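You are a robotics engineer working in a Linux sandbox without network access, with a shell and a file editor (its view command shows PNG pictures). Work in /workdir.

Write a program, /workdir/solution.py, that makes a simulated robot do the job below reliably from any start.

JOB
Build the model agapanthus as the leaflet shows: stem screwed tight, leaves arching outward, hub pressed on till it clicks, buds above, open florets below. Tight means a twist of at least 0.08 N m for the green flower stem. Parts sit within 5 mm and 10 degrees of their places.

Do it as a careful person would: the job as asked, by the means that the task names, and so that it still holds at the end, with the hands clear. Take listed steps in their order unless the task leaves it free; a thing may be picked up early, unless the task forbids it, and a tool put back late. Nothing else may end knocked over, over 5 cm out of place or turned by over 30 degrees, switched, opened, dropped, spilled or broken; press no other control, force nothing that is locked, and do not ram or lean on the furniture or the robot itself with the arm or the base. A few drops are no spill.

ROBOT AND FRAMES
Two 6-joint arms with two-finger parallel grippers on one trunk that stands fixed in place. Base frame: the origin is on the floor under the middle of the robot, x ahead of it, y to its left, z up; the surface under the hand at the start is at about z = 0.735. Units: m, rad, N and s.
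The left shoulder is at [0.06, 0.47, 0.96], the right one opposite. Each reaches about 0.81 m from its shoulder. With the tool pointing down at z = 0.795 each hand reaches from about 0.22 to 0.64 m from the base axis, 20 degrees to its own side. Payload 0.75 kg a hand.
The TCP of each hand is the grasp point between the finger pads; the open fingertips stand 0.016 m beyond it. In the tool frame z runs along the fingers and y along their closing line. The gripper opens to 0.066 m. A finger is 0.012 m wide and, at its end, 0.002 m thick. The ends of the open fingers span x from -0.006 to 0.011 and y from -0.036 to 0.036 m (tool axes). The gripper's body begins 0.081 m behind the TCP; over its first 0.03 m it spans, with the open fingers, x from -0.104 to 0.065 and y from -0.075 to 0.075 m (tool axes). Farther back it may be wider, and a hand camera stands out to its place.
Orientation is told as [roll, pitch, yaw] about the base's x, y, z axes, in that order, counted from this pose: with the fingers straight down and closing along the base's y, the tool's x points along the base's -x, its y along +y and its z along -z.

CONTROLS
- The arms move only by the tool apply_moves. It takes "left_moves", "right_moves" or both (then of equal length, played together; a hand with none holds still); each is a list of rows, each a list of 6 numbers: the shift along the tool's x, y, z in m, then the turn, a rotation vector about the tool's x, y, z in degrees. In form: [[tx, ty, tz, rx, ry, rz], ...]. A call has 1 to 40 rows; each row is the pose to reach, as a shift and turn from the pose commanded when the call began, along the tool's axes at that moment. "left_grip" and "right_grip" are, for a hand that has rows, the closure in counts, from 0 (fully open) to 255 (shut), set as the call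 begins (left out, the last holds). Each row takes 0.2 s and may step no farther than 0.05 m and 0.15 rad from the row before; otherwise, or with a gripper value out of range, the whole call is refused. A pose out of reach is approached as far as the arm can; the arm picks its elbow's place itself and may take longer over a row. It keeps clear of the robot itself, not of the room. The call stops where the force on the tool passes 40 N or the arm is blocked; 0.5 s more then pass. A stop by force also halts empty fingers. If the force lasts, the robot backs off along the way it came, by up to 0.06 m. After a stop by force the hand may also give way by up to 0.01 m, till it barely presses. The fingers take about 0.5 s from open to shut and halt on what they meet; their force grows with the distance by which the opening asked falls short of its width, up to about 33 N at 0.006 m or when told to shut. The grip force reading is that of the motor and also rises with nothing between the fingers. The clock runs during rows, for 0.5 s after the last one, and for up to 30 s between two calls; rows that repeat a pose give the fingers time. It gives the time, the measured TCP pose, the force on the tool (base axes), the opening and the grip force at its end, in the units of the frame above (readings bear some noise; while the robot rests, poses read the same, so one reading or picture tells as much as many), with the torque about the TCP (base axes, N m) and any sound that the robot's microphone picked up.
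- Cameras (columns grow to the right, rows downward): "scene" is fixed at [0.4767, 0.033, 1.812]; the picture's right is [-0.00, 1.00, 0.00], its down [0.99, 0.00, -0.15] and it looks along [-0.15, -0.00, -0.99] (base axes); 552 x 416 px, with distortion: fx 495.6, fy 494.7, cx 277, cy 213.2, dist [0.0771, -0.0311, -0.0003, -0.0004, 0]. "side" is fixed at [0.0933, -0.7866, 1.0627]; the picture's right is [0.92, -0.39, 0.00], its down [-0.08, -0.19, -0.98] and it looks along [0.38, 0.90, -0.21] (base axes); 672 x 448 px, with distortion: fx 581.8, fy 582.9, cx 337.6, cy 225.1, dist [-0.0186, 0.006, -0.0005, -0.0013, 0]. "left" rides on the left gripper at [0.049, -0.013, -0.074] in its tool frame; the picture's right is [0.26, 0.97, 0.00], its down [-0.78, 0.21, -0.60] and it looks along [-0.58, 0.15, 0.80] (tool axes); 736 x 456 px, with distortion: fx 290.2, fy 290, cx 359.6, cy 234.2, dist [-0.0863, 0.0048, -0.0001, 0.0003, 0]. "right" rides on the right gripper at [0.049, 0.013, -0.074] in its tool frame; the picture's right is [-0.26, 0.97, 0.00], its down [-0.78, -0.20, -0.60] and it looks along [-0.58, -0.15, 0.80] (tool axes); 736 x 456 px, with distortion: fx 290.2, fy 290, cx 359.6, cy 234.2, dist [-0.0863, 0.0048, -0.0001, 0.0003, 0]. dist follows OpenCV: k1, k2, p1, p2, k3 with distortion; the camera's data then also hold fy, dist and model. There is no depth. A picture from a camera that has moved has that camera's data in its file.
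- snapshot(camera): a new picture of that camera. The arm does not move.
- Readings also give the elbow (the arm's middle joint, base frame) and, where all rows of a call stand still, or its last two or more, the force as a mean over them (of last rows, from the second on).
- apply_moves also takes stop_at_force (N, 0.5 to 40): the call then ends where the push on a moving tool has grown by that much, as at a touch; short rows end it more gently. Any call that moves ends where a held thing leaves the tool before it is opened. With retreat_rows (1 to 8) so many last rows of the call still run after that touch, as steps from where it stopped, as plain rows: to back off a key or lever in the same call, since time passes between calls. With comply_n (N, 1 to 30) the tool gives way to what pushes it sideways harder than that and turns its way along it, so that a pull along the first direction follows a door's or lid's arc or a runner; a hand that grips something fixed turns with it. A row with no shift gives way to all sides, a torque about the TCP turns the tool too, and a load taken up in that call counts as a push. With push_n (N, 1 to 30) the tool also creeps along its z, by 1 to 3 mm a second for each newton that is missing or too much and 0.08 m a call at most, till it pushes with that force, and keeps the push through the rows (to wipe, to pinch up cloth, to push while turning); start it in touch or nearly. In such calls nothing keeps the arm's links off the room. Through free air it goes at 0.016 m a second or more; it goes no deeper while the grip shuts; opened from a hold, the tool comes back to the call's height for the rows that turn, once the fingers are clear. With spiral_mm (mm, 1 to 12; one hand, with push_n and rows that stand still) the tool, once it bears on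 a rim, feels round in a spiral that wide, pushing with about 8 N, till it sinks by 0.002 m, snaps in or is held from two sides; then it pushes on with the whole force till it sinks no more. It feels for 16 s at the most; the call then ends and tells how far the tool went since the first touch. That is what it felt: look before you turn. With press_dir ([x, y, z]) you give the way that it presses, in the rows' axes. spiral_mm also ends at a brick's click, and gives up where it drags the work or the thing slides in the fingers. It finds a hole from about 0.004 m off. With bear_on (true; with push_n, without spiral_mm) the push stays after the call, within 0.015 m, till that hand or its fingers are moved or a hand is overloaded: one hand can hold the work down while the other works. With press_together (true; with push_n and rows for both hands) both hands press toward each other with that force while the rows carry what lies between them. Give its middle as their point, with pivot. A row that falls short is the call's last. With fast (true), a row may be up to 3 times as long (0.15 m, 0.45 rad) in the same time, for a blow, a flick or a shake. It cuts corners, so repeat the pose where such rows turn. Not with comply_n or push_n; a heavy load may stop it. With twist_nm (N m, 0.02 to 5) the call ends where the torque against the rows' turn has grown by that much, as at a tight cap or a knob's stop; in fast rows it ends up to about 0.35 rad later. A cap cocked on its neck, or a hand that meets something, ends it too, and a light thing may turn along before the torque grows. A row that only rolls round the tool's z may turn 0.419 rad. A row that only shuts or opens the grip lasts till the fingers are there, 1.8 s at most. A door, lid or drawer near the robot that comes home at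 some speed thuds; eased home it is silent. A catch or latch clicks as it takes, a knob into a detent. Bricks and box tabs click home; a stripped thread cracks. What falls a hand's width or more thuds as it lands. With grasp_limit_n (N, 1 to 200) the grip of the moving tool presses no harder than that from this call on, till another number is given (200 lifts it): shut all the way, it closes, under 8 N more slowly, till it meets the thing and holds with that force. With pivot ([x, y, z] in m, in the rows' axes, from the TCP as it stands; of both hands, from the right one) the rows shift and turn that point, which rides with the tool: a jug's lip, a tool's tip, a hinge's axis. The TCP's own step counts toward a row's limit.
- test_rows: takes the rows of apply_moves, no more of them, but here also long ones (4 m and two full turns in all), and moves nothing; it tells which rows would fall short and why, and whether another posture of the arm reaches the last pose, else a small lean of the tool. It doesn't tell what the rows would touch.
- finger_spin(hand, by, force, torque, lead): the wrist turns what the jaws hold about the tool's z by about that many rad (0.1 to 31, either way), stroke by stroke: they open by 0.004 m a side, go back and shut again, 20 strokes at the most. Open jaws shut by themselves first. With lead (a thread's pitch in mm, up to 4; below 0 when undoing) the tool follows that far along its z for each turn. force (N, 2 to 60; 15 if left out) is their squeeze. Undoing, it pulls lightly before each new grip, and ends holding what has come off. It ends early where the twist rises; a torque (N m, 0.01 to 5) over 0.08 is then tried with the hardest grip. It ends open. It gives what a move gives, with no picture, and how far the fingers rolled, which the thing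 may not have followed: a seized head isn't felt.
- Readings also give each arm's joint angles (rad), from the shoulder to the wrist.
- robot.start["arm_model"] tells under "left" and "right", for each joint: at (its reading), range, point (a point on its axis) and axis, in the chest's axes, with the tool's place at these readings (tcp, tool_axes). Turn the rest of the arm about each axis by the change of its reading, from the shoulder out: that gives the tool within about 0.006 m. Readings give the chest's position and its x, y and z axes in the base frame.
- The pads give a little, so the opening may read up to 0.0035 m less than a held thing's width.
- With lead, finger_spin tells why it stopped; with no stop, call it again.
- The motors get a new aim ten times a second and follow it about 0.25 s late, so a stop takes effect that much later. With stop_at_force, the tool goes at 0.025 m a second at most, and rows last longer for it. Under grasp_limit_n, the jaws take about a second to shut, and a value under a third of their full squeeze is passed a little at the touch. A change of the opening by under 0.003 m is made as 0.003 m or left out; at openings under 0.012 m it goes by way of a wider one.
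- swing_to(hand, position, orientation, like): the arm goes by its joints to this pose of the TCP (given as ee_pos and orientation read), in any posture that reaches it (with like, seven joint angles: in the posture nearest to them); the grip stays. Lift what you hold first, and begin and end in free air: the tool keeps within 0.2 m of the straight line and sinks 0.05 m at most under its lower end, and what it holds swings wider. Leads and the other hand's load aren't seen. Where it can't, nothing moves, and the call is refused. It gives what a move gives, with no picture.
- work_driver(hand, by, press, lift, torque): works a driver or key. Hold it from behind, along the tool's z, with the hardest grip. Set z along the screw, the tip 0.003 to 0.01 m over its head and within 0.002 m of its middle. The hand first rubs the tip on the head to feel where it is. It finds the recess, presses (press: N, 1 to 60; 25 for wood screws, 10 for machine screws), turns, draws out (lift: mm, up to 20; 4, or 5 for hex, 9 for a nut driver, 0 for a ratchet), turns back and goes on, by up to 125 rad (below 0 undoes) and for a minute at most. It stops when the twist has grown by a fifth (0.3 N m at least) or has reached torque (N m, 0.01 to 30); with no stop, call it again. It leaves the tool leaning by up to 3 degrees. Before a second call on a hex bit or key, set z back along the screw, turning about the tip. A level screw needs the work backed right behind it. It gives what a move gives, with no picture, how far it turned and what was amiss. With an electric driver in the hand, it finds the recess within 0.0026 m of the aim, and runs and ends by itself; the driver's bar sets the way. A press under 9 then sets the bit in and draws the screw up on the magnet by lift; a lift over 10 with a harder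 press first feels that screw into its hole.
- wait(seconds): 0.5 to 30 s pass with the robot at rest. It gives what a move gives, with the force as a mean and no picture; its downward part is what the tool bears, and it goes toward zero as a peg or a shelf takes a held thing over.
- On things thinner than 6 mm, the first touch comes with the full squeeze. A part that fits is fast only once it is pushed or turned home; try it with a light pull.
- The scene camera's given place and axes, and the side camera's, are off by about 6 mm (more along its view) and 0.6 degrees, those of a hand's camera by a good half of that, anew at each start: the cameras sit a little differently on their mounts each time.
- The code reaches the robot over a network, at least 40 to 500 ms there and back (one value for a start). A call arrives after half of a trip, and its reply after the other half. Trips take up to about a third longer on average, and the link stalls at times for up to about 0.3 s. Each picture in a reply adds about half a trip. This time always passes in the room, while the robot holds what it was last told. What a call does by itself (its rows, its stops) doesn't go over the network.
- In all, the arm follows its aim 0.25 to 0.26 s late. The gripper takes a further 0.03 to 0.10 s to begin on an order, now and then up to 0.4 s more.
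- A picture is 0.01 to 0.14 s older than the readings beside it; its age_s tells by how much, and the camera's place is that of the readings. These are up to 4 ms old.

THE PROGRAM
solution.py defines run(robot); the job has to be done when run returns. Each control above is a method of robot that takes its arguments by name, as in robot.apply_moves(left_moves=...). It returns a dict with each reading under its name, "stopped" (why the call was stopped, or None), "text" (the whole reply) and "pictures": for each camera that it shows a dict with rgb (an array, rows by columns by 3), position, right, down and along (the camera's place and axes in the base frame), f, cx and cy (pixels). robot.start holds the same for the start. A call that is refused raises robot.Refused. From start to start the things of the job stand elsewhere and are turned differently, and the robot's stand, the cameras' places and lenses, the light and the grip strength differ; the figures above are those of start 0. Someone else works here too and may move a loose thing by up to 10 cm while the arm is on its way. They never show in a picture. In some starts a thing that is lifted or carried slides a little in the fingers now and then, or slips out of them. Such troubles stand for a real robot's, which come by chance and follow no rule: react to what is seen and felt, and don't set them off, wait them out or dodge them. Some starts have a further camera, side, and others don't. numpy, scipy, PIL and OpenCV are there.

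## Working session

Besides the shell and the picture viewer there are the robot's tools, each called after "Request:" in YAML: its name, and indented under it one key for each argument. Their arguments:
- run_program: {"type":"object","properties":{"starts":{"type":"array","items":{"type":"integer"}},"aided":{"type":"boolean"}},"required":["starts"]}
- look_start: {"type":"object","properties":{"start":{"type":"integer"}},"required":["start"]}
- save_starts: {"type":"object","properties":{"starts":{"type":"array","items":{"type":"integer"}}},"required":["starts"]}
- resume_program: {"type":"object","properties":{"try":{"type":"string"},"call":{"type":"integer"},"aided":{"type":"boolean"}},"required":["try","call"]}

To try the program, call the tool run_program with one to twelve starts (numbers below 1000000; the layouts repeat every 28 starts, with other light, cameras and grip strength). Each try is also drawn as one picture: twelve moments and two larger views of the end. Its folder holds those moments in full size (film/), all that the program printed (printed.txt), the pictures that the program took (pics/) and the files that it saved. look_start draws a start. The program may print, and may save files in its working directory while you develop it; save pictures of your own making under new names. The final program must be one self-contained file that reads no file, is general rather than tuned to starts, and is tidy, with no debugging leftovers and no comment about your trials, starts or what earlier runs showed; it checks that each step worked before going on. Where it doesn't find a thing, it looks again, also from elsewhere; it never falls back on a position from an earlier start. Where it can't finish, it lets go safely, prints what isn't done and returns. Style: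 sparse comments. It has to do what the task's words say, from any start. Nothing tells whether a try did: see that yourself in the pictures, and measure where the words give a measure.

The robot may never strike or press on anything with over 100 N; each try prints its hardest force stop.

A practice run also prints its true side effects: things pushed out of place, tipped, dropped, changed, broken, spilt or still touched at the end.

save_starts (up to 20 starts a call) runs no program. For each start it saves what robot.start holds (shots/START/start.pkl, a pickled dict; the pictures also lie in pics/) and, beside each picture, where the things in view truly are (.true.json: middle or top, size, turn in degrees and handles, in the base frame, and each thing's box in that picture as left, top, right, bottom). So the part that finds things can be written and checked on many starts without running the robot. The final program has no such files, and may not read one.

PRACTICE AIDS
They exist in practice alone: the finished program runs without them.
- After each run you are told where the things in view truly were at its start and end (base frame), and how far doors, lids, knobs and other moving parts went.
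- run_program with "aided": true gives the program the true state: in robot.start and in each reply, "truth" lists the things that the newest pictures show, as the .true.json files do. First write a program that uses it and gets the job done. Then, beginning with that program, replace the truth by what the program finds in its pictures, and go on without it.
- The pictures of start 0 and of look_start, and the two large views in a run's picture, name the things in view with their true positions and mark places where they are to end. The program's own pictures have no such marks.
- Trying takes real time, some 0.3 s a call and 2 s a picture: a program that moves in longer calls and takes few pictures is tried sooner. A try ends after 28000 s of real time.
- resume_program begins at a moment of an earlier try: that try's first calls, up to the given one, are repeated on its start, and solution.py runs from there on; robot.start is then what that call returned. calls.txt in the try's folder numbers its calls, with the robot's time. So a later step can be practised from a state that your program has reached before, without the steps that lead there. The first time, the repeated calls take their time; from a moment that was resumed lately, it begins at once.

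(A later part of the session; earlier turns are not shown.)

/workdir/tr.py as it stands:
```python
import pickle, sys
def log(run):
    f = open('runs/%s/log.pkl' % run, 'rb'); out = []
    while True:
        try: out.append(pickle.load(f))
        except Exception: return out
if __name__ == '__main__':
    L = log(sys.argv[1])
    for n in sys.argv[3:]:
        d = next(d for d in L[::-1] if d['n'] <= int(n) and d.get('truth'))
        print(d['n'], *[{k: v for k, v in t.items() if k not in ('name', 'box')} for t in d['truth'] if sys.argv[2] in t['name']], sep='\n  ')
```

```bash
cd /workdir; cat src/30_views.py
```

```text
# ------------------------------------------------- pictures and calibration

class Station:
    """Where a camera stood: its expected pose and the small deviation that pictures have shown."""

    def __init__(self, spread, expected=None, calibration=None, q=None):
        self.spread = np.repeat(spread, 3)
        self.expected, self.calibration, self.q = expected, calibration, q
        self.deviation = np.zeros(6)
        self.refresh()

    def refresh(self):
        if self.calibration is not None:
            self.expected = self.calibration.camera(self.q)
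        self.T = nudged(self.expected, self.deviation)

    @property
    def tool(self):
        return self.T @ inv(self.calibration.mount)


def ramp(x, low, high):
    return np.clip((x - low) / (high - low), 0, 1)


def tint(rgb, name):
    """How well colours fit a kind of material, from 0 to 1."""
    r, g, b = (rgb[..., k].astype(np.float32) for k in range(3))
    if name == 'green':
        return ramp((2 * g - r - b) / (g + 12), 0.14, 0.36) * ramp((g - b) / (g + 12), 0.05, 0.2)
    if name in ('blue', 'purple'):
        coolness, paleness = ((0.06, 0.2), (0.42, 0.52)) if name == 'blue' else ((0.0, 0.14), (0.62, 0.5))
        return ramp((b - g) / (b + 12), 0.1, 0.24) * ramp((b - r) / (b + 12), *coolness) * ramp((g + 1) / (b + 2), *paleness)
    if name == 'wood':
        return ramp((r - b) / (r + 12), 0.22, 0.36) * ramp((r - g) / (r + 12), 0.0, 0.08)
    if name == 'edge':
        return np.tanh(8 * np.hypot(*np.gradient(np.log(r + g + b + 30))))
    high, low = np.maximum(np.maximum(r, g), b), np.minimum(np.minimum(r, g), b)
    grey = ramp((high - low) / (high + 25), 0.36, 0.24)
    return grey * ramp(high, 110, 60) if name == 'black' else grey


class View:
    def __init__(self, picture, name, stations, openings):
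        self.name, self.stations, self.openings = name, stations, openings
        self.station = stations[name]
        self.rgb = np.ascontiguousarray(picture['rgb'], np.uint8)
        self.focal = np.array([picture['f'], picture.get('fy', picture['f'])], float)
        self.centre = np.array([picture['cx'], picture['cy']], float)
        self.dist = np.array(picture.get('dist', np.zeros(5)), float)
        self.size = np.array(self.rgb.shape[1::-1])
        self.limit = 1.03 * norm(self.normalised(grid((0, 1), (0, 1)) * self.size), axis=1).max()
        self.maps = {}

    @property
    def T(self):
        return self.station.T

    def refresh(self):
        """Follows a change of the calibration."""
        for station in self.stations.values():
            station.refresh()
        for cached in ('robot', 'free'):
            vars(self).pop(cached, None)

    def normalised(self, uv):
        K = np.array([[self.focal[0], 0, self.centre[0]], [0, self.focal[1], self.centre[1]], [0, 0, 1]])
        uv = np.asarray(uv, float).reshape(-1, 1, 2)
        return cv2.undistortPointsIter(uv, K, self.dist, None, None, (3, 30, 1e-6))[:, 0]

    def rays(self, uv):
        xy = self.normalised(uv)
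        return unit(np.c_[xy, np.ones(len(xy))]) @ self.T[:3, :3].T

    def pixels(self, local):
        xy = local[..., :2] / np.maximum(local[..., 2:], 1e-3)
        r2 = np.minimum((xy * xy).sum(-1, keepdims=True), self.limit ** 2)
        k1, k2, p1, p2, k3 = self.dist
        slant = np.array([p2, p1])
        gain = 1 + r2 * (k1 + r2 * (k2 + r2 * k3)) + 2 * np.clip(xy, -2, 2) @ slant[:, None]
        return (xy * gain + r2 * slant) * self.focal + self.centre

    def project(self, X):
        return self.pixels((X - self.T[:3, 3]) @ self.T[:3, :3])

    def map(self, name):
        if name not in self.maps:
            self.maps[name] = (255 * tint(cv2.GaussianBlur(self.rgb, (3, 3), 0.6), name)).astype(np.uint8)
        return self.maps[name]

    def at(self, image, uv):
        """Values of an image at the pixels uv; 0 outside."""
        ij = np.rint(np.clip(uv, -1, self.size)).astype(int)
        inside = ((ij >= 0) & (ij < self.size)).all(-1)
        ij *= inside[..., None]
        return image[ij[..., 1], ij[..., 0]] * inside

    def shade(self, clouds, margin=2):
        """A mask of the pixels that the convex hulls of the clouds of points cover."""
        mask = np.zeros(self.rgb.shape[:2], np.uint8)
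        for cloud in clouds:
            local = carry(inv(self.T), cloud)
            uv = np.clip(self.pixels(local[local[:, 2] > 0.004]), -5000, 5000)
            if len(uv) > 2:
                cv2.fillConvexPoly(mask, cv2.convexHull(np.rint(uv).astype(np.int32)), 1)
        return cv2.dilate(mask, np.ones((2 * margin + 1,) * 2))

    def silhouettes(self, meshes, tone):
        """A mask of the pixels that the bodies of about a tone cover."""
        mask = np.zeros(self.rgb.shape[:2], np.uint8)
        for mesh, T in meshes:
            for corners, faces, _ in (body for body in mesh.bodies if body[2] in (BLUES if tone in BLUES else [tone])):
                local = carry(inv(self.T) @ T, corners)
                front = faces[(np.linalg.det(local[faces]) < 0) & (local[faces, 2] > 0.004).all(1)]
                cv2.fillPoly(mask, np.rint(np.clip(self.pixels(local), -5000, 5000)).astype(np.int32)[front], 1)
        return mask

    @cached_property
    def robot(self):
        """The parts of the robot that may be in the way."""
        parts = []
        for hand in HANDS:
            station = self.stations[hand]
            meshes = arm_meshes(hand, station.q + station.calibration.zeros, station.tool, self.openings[hand])
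            parts += [(mesh, station, inv(station.T) @ T) for mesh, T in meshes[:2 if hand == self.name else None]]
        return parts

    @cached_property
    def free(self):
        return 1 - self.shade([carry(station.T @ T, mesh.skin) for mesh, station, T in self.robot])


class Rig:
    """The calibrations of both arms, and how well they are known."""

    def __init__(self, mounts):
        self.arms = {hand: Calibration(hand, mounts[hand]) for hand in HANDS}
        self.mean = np.zeros(36)
        self.certainty = np.diag(np.tile(Calibration.SPREAD, 2) ** -2.0)

    def step(self, stations, H, g, learn):
        """One Gauss-Newton step for normal equations over the stations' twists and further unknowns."""
        n = 6 * len(stations)
        G = np.c_[np.zeros((len(g), 36 * learn)), np.eye(len(g))]
        for k, hand in enumerate(HANDS if learn else ()):
            own = [i for i, s in enumerate(stations) if s.calibration is self.arms[hand]]
            if own:
                for i, slopes in zip(own, self.arms[hand].camera_slopes(np.array([stations[i].q for i in own]))):
                    G[6 * i:6 * i + 6, 18 * k:18 * k + 18] = slopes
        H, g = G.T @ H @ G, G.T @ g
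        at = 36 * learn + np.arange(n)
        weights = np.concatenate([s.spread for s in stations]) ** -2.0
        H[at, at] += weights
        g[at] += weights * np.concatenate([s.deviation for s in stations])
        errors = np.concatenate([self.arms[hand].errors for hand in HANDS])
        if learn:
            H[:36, :36] += self.certainty
            g[:36] += self.certainty @ (errors - self.mean)
        self.covariance = np.linalg.inv(H)
        change = -self.covariance @ g
        if learn:
            for hand, new in zip(HANDS, (errors + change[:36]).reshape(2, 18)):
                self.arms[hand].set(new)
        for station, more in zip(stations, change[at].reshape(-1, 6)):
            station.deviation = station.deviation + more
            station.refresh()
        return G @ change

    def keep(self):
        self.mean = np.concatenate([self.arms[hand].errors for hand in HANDS])
        self.certainty = np.linalg.inv(self.covariance[:36, :36])


class Landmarks:
    """Features matched between pictures of the room; adjusting to them calibrates the arms."""

    def __init__(self, views):
        self.views = views
        sift = cv2.SIFT_create(nfeatures=1500, contrastThreshold=0.015, enable_precise_upscale=True)
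        spots, marks = [], []
        for view in views:
            grey = cv2.cvtColor(view.rgb, cv2.COLOR_RGB2GRAY)
            keys, mark = sift.detectAndCompute(grey, cv2.erode(view.free, np.ones((11, 11))))
            small = [i for i, key in enumerate(keys) if key.size < 12]
            spots.append(view.normalised([keys[i].pt for i in small]) if small else np.zeros((0, 2)))
            marks.append(np.sqrt(mark[small] / mark[small].sum(1, keepdims=True)) if small else np.zeros((0, 128)))
        first = np.cumsum([0] + [len(s) for s in spots])
        self.xy = np.concatenate(spots)
        self.view = np.repeat(np.arange(len(views)), np.diff(first))
        pairs, planar = [np.zeros((0, 2), int)], [np.zeros(0, bool)]
        for i, j in itertools.combinations(range(len(views)), 2):
            if min(len(marks[i]), len(marks[j])) < 10:
                continue
            like = marks[i] @ marks[j].T
            best, top = like.argmax(1), np.partition(like, -2, axis=1)[:, -2:]
            a = np.nonzero((like.argmax(0)[best] == np.arange(len(best))) & (1 - top[:, 1] < 0.7 * (1 - top[:, 0])))[0]
            flat = np.zeros(len(a), bool)
            if len(a) >= 12:
                inliers = cv2.findHomography(spots[i][a], spots[j][best[a]], cv2.RANSAC, 0.004)[1]
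                if inliers is not None and inliers.sum() >= 11:
                    flat = inliers[:, 0] > 0
            pairs.append(np.c_[first[i] + a, first[j] + best[a]])
            planar.append(flat)
        self.pairs, self.planar = np.concatenate(pairs), np.concatenate(planar)

    def tracks(self, pairs, tolerance):
        """Chains matches that fit the present poses; returns their features, point numbers and points."""
        T = np.array([view.T for view in self.views])[self.view]
        eye, ray = T[:, :3, 3], unit(np.einsum('nij,nj->ni', T[:, :3, :3], np.c_[self.xy, np.ones(len(T))]))
        a, b = pairs.T
        a, b = pairs[np.abs(np.sum(np.cross(ray[a], ray[b]) * unit(eye[a] - eye[b]), 1)) < tolerance].T
        label = connected_components(sparse.coo_matrix((np.ones(len(a)), (a, b)), (len(T), len(T))), False)[1]
        seen = np.unique(np.r_[a, b])
        for slack in (8, 3, 1.5, 1.5):
            point = np.unique(label[seen], return_inverse=True)[1]
            across = np.eye(3) - ray[seen, :, None] * ray[seen, None, :]
            A, c = np.zeros((len(seen), 3, 3)) + 1e-9 * np.eye(3), np.zeros((len(seen), 3, 1))
            np.add.at(A, point, across)
            np.add.at(c, point, across @ eye[seen, :, None])
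            X = np.linalg.solve(A, c)[..., 0]
            good = (np.linalg.eigvalsh(A)[point, 0] > 0.02) & (np.bincount(point)[point] >= 3)
            good &= angle(X[point] - eye[seen], ray[seen]) < slack * tolerance
            seen, point = seen[good], point[good]
        kept, point = np.unique(point, return_inverse=True)
        return seen, point, X[kept]

    def adjust(self, rig):
        """Bundle adjustment; returns how many features fit in each view."""
        n, fitting = len(self.views), np.zeros(len(self.views), int)
        stations = [view.station for view in self.views]
        for pairs, tolerance, scales in ((self.pairs[self.planar], 0.3, (40, 20, 10, 5, 3, 2, 1, 1)),
                                         (self.pairs, 0.02, (3, 2, 1, 0.7)), (self.pairs, 0.006, (1, 0.6, 0.5, 0.5))):
            seen, point, X = self.tracks(pairs, tolerance)
            if len(X) < 20:
                break
            view = self.view[seen]
            focal = np.array([v.focal[0] for v in self.views])[view, None]
            for scale in scales:
                T = np.array([s.T for s in stations])[view]
                arm = X[point] - T[:, :3, 3]
                local = np.einsum('nji,nj->ni', T[:, :3, :3], arm)
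                depth = np.maximum(local[:, 2:], 0.03)
                miss = (local[:, :2] / depth - self.xy[seen]) * focal
                B = np.concatenate([np.broadcast_to(np.eye(2), (len(T), 2, 2)), -(local[:, :2] / depth)[..., None]], 2)
                weight = 2.5 / np.hypot(1, norm(miss, axis=1) / scale)[:, None, None]
                B = (focal / depth)[..., None] * B @ flipped(T[:, :3, :3]) * weight
                A, r = np.concatenate([B @ skew(arm), -B], 2), miss[..., None] * weight
                U, V = np.zeros((n, n, 6, 6)), np.zeros((len(X), 3, 3)) + 100 * np.eye(3)
                W, ga, gb = np.zeros((len(X), n, 6, 3)), np.zeros((n, 6, 1)), np.zeros((len(X), 3, 1))
                for total, where, part in ((U, (view, view), flipped(A) @ A), (V, point, flipped(B) @ B),
                                           (W, (point, view), flipped(A) @ B), (ga, view, flipped(A) @ r),
                                           (gb, point, flipped(B) @ r)):
                    np.add.at(total, where, part)
                W, V = W.reshape(len(X), 6 * n, 3), np.linalg.inv(V)
                H = U.transpose(0, 2, 1, 3).reshape(6 * n, 6 * n) - np.tensordot(W @ V, W, ((0, 2), (0, 2)))
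                change = rig.step(stations, H, ga.ravel() - (W @ V @ gb).sum(0)[:, 0], True)
                X = X - (V @ (gb + flipped(W) @ change[:, None]))[..., 0]
            fitting = np.bincount(view[norm(miss, axis=1) < 1], minlength=n)
            self.points = X
        return fitting
```

```bash
cd /workdir; cat src/35_fit.py src/37_find.py
```

```text
# ------------------------------------------------- fitting shapes to edges

def hidden(eye, X, blockers):
    """Which points X lie behind one of the (mesh, pose) pairs as seen from the eye."""
    covered = np.zeros(len(X), bool)
    for mesh, T in blockers:
        rays, origin = (X - eye) @ T[:3, :3], carry(inv(T), eye)
        middle, length = mesh.middle - origin, norm(rays, axis=1)
        nearest = rays * np.clip(rays @ middle / length ** 2, 0, 1)[:, None]
        test = np.nonzero(~covered & (norm(nearest - middle, axis=1) < mesh.radius))[0]
        if not len(test):
            continue
        corners = mesh.triangles - origin
        planes = np.cross(corners, np.roll(corners, -1, 1))
        volume = np.sum(planes[:, 0] * corners[:, 2], 1)
        planes, volume = planes[volume < 0].astype(np.float32), volume[volume < 0].astype(np.float32)
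        short = (rays[test] * (1 - 0.001 / length[test, None])).astype(np.float32)
        a, b, c = (short @ planes[:, k].T for k in range(3))
        covered[test] = ((a <= 0) & (b <= 0) & (c <= 0) & (a + b + c < volume)).any(1)
    return covered


class Outline:
    """Samples on the edges of a thing that a view should show, and the edges found across them."""

    def __init__(self, thing, view, blockers, rivals, reach):
        self.thing, self.view = thing, view
        mesh, T = thing.mesh, thing.seen_in(view)
        eye = carry(inv(T), view.T[:3, 3])
        facing = np.sum(mesh.normals * (eye - mesh.ends[:, :1]), 2) > 0
        rim = facing[:, 0] != facing[:, 1]
        edge = np.nonzero(rim | (mesh.sharp & facing[:, 0] & (reach <= 3)))[0]
        length = angle(mesh.ends[edge, 0] - eye, mesh.ends[edge, 1] - eye) * view.focal[0] + 1e-9
        total = np.cumsum(length)
        marks = np.arange(0.5, length.sum(), max(2.5, length.sum() / 700))
        k = np.searchsorted(total, marks)
        edge, share = edge[k], ((total[k] - marks) / length[k])[:, None]
        X = mesh.ends[edge, 0] * share + mesh.ends[edge, 1] * (1 - share)
        along = unit(mesh.ends[edge, 1] - mesh.ends[edge, 0])
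        out = unit(np.cross(along, X - eye))
        out *= np.where(np.sum(out * mesh.normals[edge].sum(1), 1) < 0, -1, 1)[:, None]
        uv = view.project(carry(T, X))
        across = unit(view.project(carry(T, X + 1e-4 * along)) - uv)[:, ::-1] * [1, -1]
        across *= np.where(np.sum(across * (view.project(carry(T, X + 1e-4 * out)) - uv), 1) < 0, -1, 1)[:, None]
        keep = np.nonzero(((uv > 4) & (uv < view.size - 5)).all(1))[0]
        keep = keep[~hidden(view.T[:3, 3], carry(T, (X + 1.5e-4 * out)[keep]), blockers)]
        self.X, self.uv, self.across = X[keep], uv[keep], across[keep]
        self.tones, self.rim = mesh.tones[edge[keep]], rim[edge[keep]]
        beside = self.X + 2.0 * out[keep] * norm(self.X - eye, axis=1, keepdims=True) / view.focal[0]
        self.border = self.rim & ~hidden(view.T[:3, 3], carry(T, eye + 4 * (beside - eye)), [(mesh, T)])
        self.weight = self.offset = self.strength = np.zeros(len(keep))
        if len(keep) >= 4:
            self.search(reach, rivals)

    def search(self, reach, rivals):
        """Looks for the edges. `rivals` holds, by hue, masks of the other things that might be mistaken for this one."""
        steps = np.arange(-reach - 3, reach + 4)
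        line = self.uv[:, None] + steps[:, None] * self.across[:, None]
        aside = 0.8 * self.across[:, None, ::-1] * [1, -1]
        image = self.view.rgb.astype(np.float32)
        colour = sum(cv2.remap(image, (line + k * aside).astype(np.float32), None, cv2.INTER_CUBIC,
                               borderMode=cv2.BORDER_REPLICATE) for k in (-1, 0, 1)) / 3
        change = colour[:, 2:] - colour[:, :-2]
        slope = norm(change, axis=2)
        before, here, after = slope[:, 1:-3], slope[:, 2:-2], slope[:, 3:-1]
        peak = (here > before) & (here >= after)
        place = steps[3:-3] + np.where(peak, 0.5 * (before - after) / np.minimum(before - 2 * here + after, -1e-6), 0)
        like, rival = np.zeros((2, *colour.shape[:2]))
        for tone in set(self.tones):
            some = self.tones == tone
            like[some] = 1.0 if tone == 'hole' else tint(colour[some], tone)
            rival[some] = self.view.at(rivals[tone], line[some]) if tone in rivals else 0
        inner, outer = np.maximum(like[:, 1:-5], like[:, 2:-4]), np.minimum(like[:, 5:-1], like[:, 6:])
        # Blur carries a bright background's colour some pixels deep into a dark part.
        settled = ramp(here / (1 + norm(colour[:, 1:-5] - colour[:, :-6], axis=2)), 3, 6)
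        inner = np.maximum(inner, 0.7 * settled * ndimage.maximum_filter1d(like, 2)[:, :-6])
        vivid = (self.border & np.isin(self.tones, (*HUES, 'wood', 'black')))[:, None]
        contrast = here / (0.12 * colour[:, 3:-3].mean(2) + 7)
        score = peak * ramp(contrast, 0.3, 2.0) ** 0.7 * inner * (1 - 0.7 * vivid * np.abs(outer - rival[:, :-6]))
        dark = np.isin(self.tones, ('hole', 'black')) & self.rim
        score[dark] *= change[dark, 2:-2].sum(2) > 0
        shifts = grid(*[np.arange(-reach, reach + 1)] * 2) if reach > 3 else np.zeros((1, 2))
        shifts = shifts[norm(shifts, axis=1) <= reach]
        soft = ndimage.grey_dilation(score, structure=np.array([[-0.3, 0, -0.3]]))
        self.border &= ~rival[:, reach:reach + 6].any(1)
        sure = np.where(self.border | dark, 1.0, 0.4)
        rows = np.arange(len(score))
        votes = sure @ soft[rows[:, None], np.rint(self.across @ shifts.T).astype(int) + reach]
        common = self.across @ shifts[np.argmax(votes * (1 - 0.15 * norm(shifts, axis=1) / reach))]
        best = np.argmax(score / (1 + ((place - common[:, None]) / (0.8 + 0.25 * reach)) ** 2), 1)
        self.offset, self.strength = place[rows, best], score[rows, best]
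        self.weight = self.strength * sure

    def misses(self):
        X = carry(self.thing.seen_in(self.view), self.X)
        return X, np.sum((self.view.project(X) - self.uv) * self.across, 1) - self.offset

    def tally(self):
        """How many samples of the outer contour lie on an edge, and how many there are."""
        counted = self.border | (self.tones == 'hole') & self.rim
        return np.sum(counted & (self.strength > 0.12) & (np.abs(self.misses()[1]) < 1.3)), counted.sum()


def fit(rig, spreads, views, others, reaches=(10, 5, 3, 2), learn=False, guides=()):
    """Moves things, and slightly the cameras, till their outlines lie on the pictures' edges.

    `spreads` maps each thing to how far it may be from its present pose. `guides` ride on those things and help
    where these are out of sight. Returns each thing's outlines.
    """
    things = list(spreads)
    holders = [thing.holder for thing in things if thing.holder]
    stations = list(dict.fromkeys(view.stations[name] for view in views for name in [view.name] + holders))
    column = {item: 6 * k + np.arange(6) for k, item in enumerate(stations + things)}
    carrier = {part: thing for thing in things for part in thing.stack if part is thing or part in guides}
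    before = {thing: thing.T for thing in things}
    present = dict.fromkeys(things + list(others))
    rivals = {(view, thing): {hue: view.silhouettes([(t.mesh, t.seen_in(view)) for t in present if t is not thing], hue)
                              for hue in thing.kind.mesh.probes} for view in views for thing in carrier}
    for reach in reaches:
        outlines = []
        for view in views:
            blockers = [(t.mesh, t.seen_in(view)) for t in present]
            blockers += [(mesh, station.T @ T) for mesh, station, T in view.robot]
            outlines += [Outline(thing, view, blockers, rivals[view, thing], reach) for thing in carrier]
        for scale in (0.6, 0.35, 0.25):
            H, g = np.zeros((6 * len(column),) * 2), np.zeros(6 * len(column))
            for line in outlines:
                view, thing = line.view, carrier[line.thing]
                X, miss = line.misses()
                uv = view.project(X)
                pull = np.stack([np.sum((view.project(X + 1e-5 * e) - uv) * line.across, 1) for e in np.eye(3)], 1) / 1e-5

                def about(T, R=np.eye(3)):
                    return np.c_[np.cross(X - T[:3, 3], pull) @ R, pull @ R]

                J, at = [-about(view.T), about(thing.seen_in(view))], [column[view.station], column[thing]]
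                if thing.holder:
                    hand = view.stations[thing.holder]
                    J[1:] = about(thing.seen_in(view), hand.tool[:3, :3]), about(hand.T)
                    at.append(column[hand])
                J, at = np.concatenate(J, 1), np.concatenate(at)
                weight = line.weight * (1 if line.thing is thing else 0.03) / (1 + (miss / (0.2 + scale * reach)) ** 2) ** 1.5
                np.add.at(H, np.ix_(at, at), J.T @ (J * weight[:, None]))
                np.add.at(g, at, J.T @ (miss * weight))
            for thing in things:
                at, weight = column[thing], np.asarray(spreads[thing], float) ** -2
                H[at, at] += weight
                g[at] += weight * twist_to(before[thing], thing.T)
                if thing.kind.round:
                    H[np.ix_(at[:3], at[:3])] += 1e6 * np.outer(thing.T[:3, 2], thing.T[:3, 2])
            change = rig.step(stations, H, g, learn)
            for thing in things:
                thing.move(nudged(thing.T, change[column[thing]]), things)
    return {thing: [line for line in outlines if line.thing is thing] for thing in things}


def agreement(outlines):
    found, expected = np.sum([line.tally() for line in outlines], 0)
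    return found / (expected + 6)


# ----------------------------------------------------------- finding things

STANDING = np.array([2e-4, 2e-4, 0.2, 0.01, 0.01, 1e-4])
LOOSE = np.array([0.2, 0.2, 0.2, 0.01, 0.01, 0.005])
CELL = 0.0025
FIELD = np.arange(0.14, 0.86, CELL), np.arange(-0.62, 0.72, CELL)


def backlight(view):
    """How bright it is behind the fingertips of a hand's own picture."""
    around = grid((-0.01, 0.005, 0.02), (-0.03, 0.03), (0.012, 0.025))
    return np.sqrt(view.at(view.rgb.max(2), view.project(carry(view.station.tool, around))) / 255).mean()


def fit_mount(rig, hand, views):
    """Ties a hand's camera to the fingertips that it sees."""
    arm, views = rig.arms[hand], sorted(views, key=backlight)[-5:]
    bodies = [finger(*rings, tone=tone, side=side, opening=views[0].openings[hand])
              for side in (1, -1) for rings, tone in (((TIP, KNUCKLE), 'black'), (FINGER_ROOT, None))]
    fingers = Thing(Kind('fingers', *bodies), np.eye(4), hand)
    for view in views:
        view.robot = []
    if agreement(fit(rig, {fingers: np.repeat([0.005, 0.004], 3)}, views, [], (36, 20, 10, 5, 4, 4))[fingers]) < 0.75:
        return False
    arm.given_mount = inv(fingers.T) @ arm.mount
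    arm.set(np.zeros(18))
    at = 18 * HANDS.index(hand) + np.arange(12, 18)
    at_tips = np.c_[skew(arm.mount[:3, 3]), np.eye(3)] / 0.0004
    rig.certainty[np.ix_(at, at)] += at_tips.T @ at_tips
    return True


def best_views(views, X, count, blockers=()):
    """The views that show the points X best, from different sides."""
    def worth(view):
        seen = view.at(view.free, view.project(X)) * ~hidden(view.T[:3, 3], X, blockers)
        return seen.mean() ** 2 * view.focal[0] / norm(view.T[:3, 3] - X.mean(0))

    worths, chosen = np.array([worth(view) for view in views]), []
    sides = np.array([view.T[:3, 3] for view in views]) - X.mean(0)
    while len(chosen) < count and worths.max() > 15:
        chosen.append(worths.argmax())
        worths *= np.minimum(angle(sides, sides[chosen[-1]]) / 0.4, 1) ** 0.5
    return [views[k] for k in chosen]


def standing(things, but=None):
    """The (mesh, pose) pairs of the things that no hand holds."""
    return [(thing.mesh, thing.T) for thing in things if thing is not but and not thing.holder]


def outposts(thing):
    skin = thing.mesh.skin
    return carry(thing.T, skin[::len(skin) // 40])


def settle(rig, thing, views, known, spread=LOOSE, reaches=(6, 3, 2)):
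    """Fits a thing to its best views; returns how well it agrees with them, also without the most telling one."""
    views = best_views(views, outposts(thing), 4, standing(known, thing))
    if len(views) < 2:
        return 0.0
    lines = sorted(fit(rig, {thing: spread}, views, known, reaches)[thing], key=lambda line: line.tally()[0])
    return min(agreement(lines), agreement(lines[:-1]) + 0.2)


def find_bench(points):
    """The pose of the table with its leaflet, from the landmarks on the leaflet."""
    x, y, z = points[(points[:, 2] > TABLE + 0.03) & (points[:, 2] < TABLE + 0.3) & (np.abs(points[:, 0] - 0.65) < 0.25)].T
    if len(x) < 30:
        return None
    foot = x - (z - TABLE) * np.tan(LEAN)
    slants = foot - np.linspace(-0.3, 0.3, 31)[:, None] * y
    on = np.abs(slants - np.median(slants, 1, keepdims=True)) < 0.005
    on = on[on.sum(1).argmax()]
    line, middle = np.polyfit(y[on], foot[on], 1), np.percentile(y[on], [1, 99]).mean()
    return Thing(BENCH, pose(axis_rot(2, -np.arctan(line[0])), [np.polyval(line, middle), middle, TABLE]))


def overhead(views, tone, height):
    """The mean of the views' maps of a tone, laid on a level plane."""
    X = grid(*FIELD, (height,)).astype(np.float32)
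    total, count = 0, 0.3
    for view in views:
        uv = view.project(X).astype(np.float32).reshape(len(FIELD[0]), -1, 2)
        seen = cv2.remap(view.free, uv, None, cv2.INTER_NEAREST)
        total, count = total + seen * (cv2.remap(view.map(tone), uv, None, cv2.INTER_LINEAR) / 255), count + seen
    return (total / count).astype(np.float32)


def footprint(kind):
    """What the plinth's edges, or a board's wood, look like from above."""
    span = np.arange(-1, 1.001, 1 / np.ceil((kind.mesh.radius + 0.02) / CELL))
    cells = grid(span, span) * (len(span) - 1) / 2 * CELL
    if kind is PLINTH:
        near, far = np.sort(np.abs(cells), 1).T
        lines = 3.0 * ((np.abs(far - 0.032) < CELL) & (near < 0.009)) + (np.abs(far - 0.05) < CELL / 2)
        blank = (lines == 0) & (far < 0.047) & (far > 0.014)
        pattern = lines / lines.sum() - blank / blank.sum()
    else:
        off = cKDTree(kind.mesh.skin[:, :2]).query(cells)[0]
        pattern = 2.5 * (off < 0.004) - 1.5 * (off < 0.02)
    return pattern.reshape(len(span), -1).astype(np.float32)


def find_stand(rig, kind, views, known):
    """Looks for the plinth, the rack or the board."""
    plan = overhead(views, *(('edge', TABLE + 0.0394) if kind is PLINTH else ('wood', TABLE + 0.018)))
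    for stand in known:
        if stand.kind in (BOARD, RACK) and kind is not PLINTH:
            cells = (carry(stand.T, 1.05 * stand.mesh.skin)[:, :2] - [FIELD[0][0], FIELD[1][0]]) / CELL
            cv2.fillConvexPoly(plan, cv2.convexHull(cells[:, ::-1].astype(np.int32)), 0)
    pattern, guesses = footprint(kind), []
    for degrees in range(0, 90 if kind is PLINTH else 180, 4):
        match = cv2.filter2D(plan, -1, ndimage.rotate(pattern, degrees, reshape=False, order=1), borderType=cv2.BORDER_CONSTANT)
        i, j = np.unravel_index(match.argmax(), match.shape)
        guesses.append((match[i, j], pose(axis_rot(2, np.radians(degrees)), [FIELD[0][i], FIELD[1][j], TABLE])))
    T = max(guesses, key=lambda guess: guess[0])[1]
    things = [Thing(kind, T @ spin(k * np.pi / 2)) for k in range(4 if kind is RACK else 1)]
    scores = [settle(rig, thing, views, known, STANDING, (12, 6, 3)) for thing in things]
    return things[np.argmax(scores)] if max(scores) > 0.5 else None


class Colours:
    """What the views show of green and blue, apart from the things that are known."""

    def __init__(self, views, known):
        self.views, self.known, self.open = views, known, {}
        for view in views:
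            meshes = [(thing.mesh, thing.seen_in(view)) for thing in known]
            free = view.free & (1 - view.shade([carry(thing.T, thing.mesh.skins[1]) for thing in known if thing.kind is BENCH]))
            for tone in HUES:
                self.open[view, tone] = free & (1 - cv2.dilate(view.silhouettes(meshes, tone), np.ones((7, 7))))

    def share(self, tone, X, views, blur=0):
        """For each point, how much of the tone the views show there."""
        total, count = 0, 0.6
        for view in views:
            uv = view.project(X)
            seen = view.at(self.open[view, tone], uv)
            image = cv2.dilate(view.map(tone), np.ones((2 * blur + 1,) * 2))
            total, count = total + seen * (view.at(image, uv) / 255), count + seen
        return total / count

    def likeness(self, kind, T, views, blur=0):
        shares = [self.share(tone, carry(T, probes), views, blur) for tone, probes in kind.mesh.probes.items()]
        return np.mean([(share ** 2).mean(-1) for share in shares], 0) ** 0.5

    def seeds(self, tone):
        """Points in the room where unexplained patches of a tone meet."""
        points = [np.zeros((0, 3))]
        for view in self.views:
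            _, _, stats, centres = cv2.connectedComponentsWithStats((view.map(tone) > 128) & self.open[view, tone])
            large = [k for k in 1 + np.argsort(-stats[1:, 4])[:12] if stats[k, 4] > 12]
            for ray in view.rays(centres[large]) if large else ():
                lengths = (TABLE + np.arange(0.004, 0.3, 0.004) - view.T[2, 3]) / ray[2]
                points.append(view.T[:3, 3] + lengths[lengths > 0.05, None] * ray)
        points = np.concatenate(points)
        points = points[np.all([(points[:, k] > FIELD[k][0]) & (points[:, k] < FIELD[k][-1]) for k in (0, 1)], 0)]
        share = self.share(tone, points, self.views, 2) - 0.5 * (points[:, 2] - TABLE)
        while len(points) and share.max() > 0.35:
            seed = points[share.argmax()]
            yield seed
            share[norm(points - seed, axis=1) < 0.022] = 0

    def pose_at(self, kind, seed, rng):
        """The pose around a seed in which a part covers most of its colours."""
        around = seed + grid(*[(-0.015, 0, 0.015)] * 2, (0.003,))
        views = best_views(self.views, around, 5, standing(self.known))
        R = np.r_[Rotation.random(700, rng).as_matrix(), rng.choice(kind.rests, 500)[:, :3, :3], np.tile(np.eye(3), (200, 1, 1))]
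        R = axis_rot(2, rng.uniform(0, 2 * np.pi, len(R))) @ R
        anchors = rng.choice(kind.mesh.probes[kind.hue], (2, len(R))).mean(0)
        T = pose(R, seed - (R @ anchors[..., None])[..., 0])
        T[700::2, 2, 3] -= np.minimum(kind.lowest(T[700::2]) - TABLE, 0.025)
        for size, keep in ((1, 60), (0.8, 30), (0.6, 20), (0.4, 10), (0.25, 6), (0.15, 4), (0, 1)) if views else ():
            height = kind.lowest(T) - TABLE
            odd = 15 * np.maximum(-0.004 - height, 0) + 0.05 * ramp(height, 0.003, 0.015)
            T = T[np.argsort(odd - self.likeness(kind, T, views, int(size > 0.7)))[:keep]]
            change = size * rng.normal(size=(480 // keep, keep, 6)) * np.repeat([0.25, 0.004], 3)
            change[0] = 0
            T = (T @ pose(rot(change[..., :3].reshape(-1, 3)).reshape(-1, keep, 3, 3), change[..., 3:] + kind.centre)
                 @ shift(-kind.centre)).reshape(-1, 4, 4)
        return T[0]


def plausible(thing, known):
    """Whether a thing lies on something, not inside anything, and is no double of a known one."""
    if any(other.kind is thing.kind and not other.holder and norm(other.centre - thing.centre) < 0.02 for other in known):
        return False
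    skin = carry(thing.T, thing.mesh.skin)
    gaps = cKDTree(cloud_of(standing(known)), balanced_tree=False).query(skin, distance_upper_bound=0.02)[0]
    x, y, z = carry(inv(next(other.T for other in known if other.kind is BENCH)), skin).T
    sunk = z < -0.005 - np.maximum(-0.335 - x, np.abs(y) - 0.455).clip(0)
    return gaps.min() < 0.012 and np.mean(gaps < 0.003) < (0.6 if thing.kind is LEAF else 0.4) and not sunk.any()


def find_part(rig, kind, views, known, rng):
    """Looks for a part that is not among the known things, wherever and however it lies."""
    colours = Colours(views, known)
    for seed in itertools.islice(colours.seeds(kind.hue), 5):
        T = colours.pose_at(kind, seed, rng)
        things = [Thing(kind, T)]
        if kind in (BUD, FLORET):
            things.append(Thing(BUD if kind is FLORET else FLORET, T))
        if kind is STEM:
            things.append(Thing(kind, T @ shift(2 * kind.mesh.middle) @ spin(np.pi, 0)))
        if kind is HUB:
            foot = carry(T, kind.centre) - kind.centre
            things += [Thing(kind, shift(foot) @ spin(np.radians(turn))) for turn in (0, 18, 36, 54)]
        scores = []
        for thing in things:
            scores.append(settle(rig, thing, views, known) * plausible(thing, known))
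            if scores[-1] > 0.85:
                break
        if max(scores) > 0.6 and things[np.argmax(scores)].kind is kind:
            return things[np.argmax(scores)]
    return None


def find_at(rig, kind, places, views, known):
    """The parts that stand at some of the given places."""
    colours, found = Colours(views, known), []
    for T in places[colours.likeness(kind, places, views, 1) > 0.3]:
        thing = Thing(kind, T)
        if settle(rig, thing, views, known, [0.05, 0.05, 0.05, 0.002, 0.002, 0.001], (4, 2)) > 0.6 and plausible(thing, known):
            found.append(thing)
    return found
```

```bash
cd /workdir; export OMP_NUM_THREADS=1; timeout 500 python t66.py 042_start69 1430 floret; ls runs/042_start69/d | tr '\n' ' '; grep -n "PRINT\|SHOVE\|thud\|ADD\|FORGET" runs/042_start69/trace.txt | cut -c1-200 | tail -30
```

```text
[0.3991 0.0603 0.786 ] [-0.0821 -0.9689  0.2334] bench frame [-0.2138 -0.0055  0.0507] wall 0.115
left n 2052 over table 727 clear 0 reach 581 reach&over 455
[[48.    35.     0.026 -0.003  0.189 -0.634 -0.584 -0.507]
 [47.     0.     0.036 -0.004  0.54  -0.551 -0.397 -0.734]
 [55.    17.     0.019 -0.005  0.213 -0.634 -0.584 -0.507]
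 [54.    18.     0.036 -0.006  0.567 -0.551 -0.397 -0.734]
 [41.    17.     0.024 -0.007  0.144 -0.634 -0.584 -0.507]]
right n 2052 over table 727 clear 20 reach 124 reach&over 99
[[36.    18.     0.04  -0.005 -0.203 -0.33   0.578 -0.747]
 [19.    10.     0.016 -0.008  0.287  0.905  0.09  -0.416]
 [ 5.     9.     0.033 -0.008 -0.211  0.834 -0.024 -0.551]
 [30.     9.     0.032 -0.009  0.762  0.762  0.315 -0.566]
 [ 1.    10.     0.012 -0.009  0.359  0.864  0.259 -0.432]]
bud10_1002.pkl bud11_909.pkl bud6_866.pkl bud7_953.pkl bud8_1058.pkl bud9_1105.pkl floret12_1155.pkl floret13_1254.pkl floret14_1347.pkl floret15_1305.pkl floret16_1208.pkl floret16_1430.pkl floret16_1431.pkl floret16_1432.pkl floret16_1433.pkl floret16_1434.pkl floret16_1435.pkl floret16_1443.pkl floret16_1444.pkl floret16_1445.pkl hub5_789.pkl hunt_1430.pkl hunt_55.pkl hunt_580.pkl hunt_724.pkl hunt_82.pkl leaf1_298.pkl leaf2_440.pkl leaf2_580.pkl leaf2_724.pkl leaf3_390.pkl leaf4_236.pkl recover_1430.pkl recover_1431.pkl recover_1432.pkl recover_1433.pkl recover_1434.pkl recover_1443.pkl recover_1444.pkl recover_564.pkl recover_708.pkl stem0_55.pkl 45:[72 t180 w190 c20] FORGET floret [483.8 304.1 763.5] z[-0.94  0.26  0.21] yaw 113
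60:[82 t197 w203 c22] ADD floret [484.2 303.3 760.9] z[-0.93  0.28  0.23] yaw 115
515:[564 t984 w1036 c58] PRINT Setback: the leaf could not be got into a fitting hold
521:[569 t1000 w1052 c60] FORGET leaf [479.4 209.6 747.7] z[ 0.87 -0.49  0.  ] yaw -119
529:[580 t1025 w1069 c60] ADD leaf [479.9 211.9 742.3] z[ 0.85 -0.52  0.06] yaw -121
649:[708 t1248 w1324 c71] PRINT Setback: the leaf could not be got into a fitting hold
655:[713 t1267 w1343 c72] FORGET leaf [ 344.3 -402.8  744.6] z[0.62 0.62 0.49] yaw 126
663:[724 t1290 w1361 c73] ADD leaf [ 404.3 -440.2  740.8] z[0.01 1.   0.08] yaw -0
1301:[1296 t2103 w2372 c135] apply_moves {'heard': 'thud'}
1463:[1418 t2335 w2654 c162] FORGET floret [393.9  73.  943.9] z[ 0.62 -0.69  0.37] yaw -47
1472:[1430 t2377 w2688 c163] ADD floret [403.  106.8 774.8] z[-0.08 -0.97  0.23] yaw 15
1474:[1430 t2377 w2688 c164] SHOVE floret [403.  106.8 774.8] z[-0.08 -0.97  0.23] yaw 15
1475:[1430 t2377 w2695 c171] PRINT Setback: no floret could be brought to its seat
1478:[1431 t2387 w2702 c172] SHOVE floret [403.  106.8 774.8] z[-0.08 -0.97  0.23] yaw 15
1479:[1431 t2387 w2712 c181] PRINT Setback: no floret could be brought to its seat
1482:[1432 t2399 w2719 c182] SHOVE floret [403.  106.8 774.8] z[-0.08 -0.97  0.23] yaw 15
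1483:[1432 t2399 w2726 c189] PRINT Setback: no floret could be brought to its seat
1486:[1433 t2408 w2733 c190] SHOVE floret [403.  106.8 774.8] z[-0.08 -0.97  0.23] yaw 15
1487:[1433 t2408 w2739 c196] PRINT Setback: no floret could be brought to its seat
1490:[1434 t2417 w2746 c197] SHOVE floret [403.  106.8 774.8] z[-0.08 -0.97  0.23] yaw 15
1491:[1434 t2417 w2753 c204] PRINT Setback: no floret could be brought to its seat
1494:[1435 t2427 w2760 c205] SHOVE floret [403.  106.8 774.8] z[-0.08 -0.97  0.23] yaw 15
1495:[1435 t2427 w2767 c213] PRINT Setback: no floret could be brought to its seat
1550:[1443 t2456 w2793 c215] SHOVE floret [403.  106.8 774.8] z[-0.08 -0.97  0.23] yaw 15
1551:[1443 t2456 w2800 c223] PRINT Setback: no floret could be brought to its seat
1554:[1444 t2468 w2808 c224] SHOVE floret [403.  106.8 774.8] z[-0.08 -0.97  0.23] yaw 15
1555:[1444 t2468 w2816 c231] PRINT Setback: no floret could be brought to its seat
1558:[1445 t2478 w2823 c232] SHOVE floret [403.  106.8 774.8] z[-0.08 -0.97  0.23] yaw 15
1559:[1445 t2478 w2829 c238] PRINT Setback: no floret could be brought to its seat
```

```bash
cd /workdir; cat t48.py t75.py
```

```text
import sys, numpy as np
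from tr import log
L = log(sys.argv[1])
for d in L[int(sys.argv[2]) - 1:int(sys.argv[3])]:
    print(d['n'], d['call'][:5], d.get('left_force', ''), d.get('right_force', ''), *['%s%d,%d,%d/%d' % (t['name'].split()[-1][0], *np.rint(np.array(t['centre']) * 1e3), t['tilt']) for t in d['truth'] if t['centre'][2] > 0.9 or 'plinth' in t['name']])
# gaps between both arms and the seated flowers over calls
from rp import *
run, lo, hi = sys.argv[1], int(sys.argv[2]), int(sys.argv[3]); L = {d['n']: d for d in log(run)}
b = ck(run, lo); fl = [t for t in b.plinth.stack if t.kind in (FLORET, BUD)]
for n in range(lo, hi + 1):
    d = L[n]; out = []
    if 'left_ee_pos' in d:
        for hand, a in b.arms.items():
            q = read_joints(d, hand); T = a.calibration.tool(q); a.opening = d[hand + '_opening']; X = cloud_of(a.meshes(q)); tree = cKDTree(X)
            for t in fl:
                g, k = tree.query(carry(t.T, t.mesh.skin))
                if g.min() < 0.012: out.append('%s %s%s %.1f tool%s part%s' % (hand[0], t.kind.name[0], (t.centre[:2] * 1e3).round(), g.min() * 1e3, (carry(inv(T), X[k[g.argmin()]]) * 1e3).round(), (t.mesh.skin[g.argmin()] * 1e3).round()))
    print(n, d['call'][:5], *['%.1f,%.1f,%.1f/%d' % (*(np.array(t['centre']) * 1e3), t['tilt']) for t in d['truth'] if 'floret' in t['name'] and abs(t['centre'][0] - float(sys.argv[4])) < 0.02 and abs(t['centre'][1] - float(sys.argv[5])) < 0.03], *out)
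```

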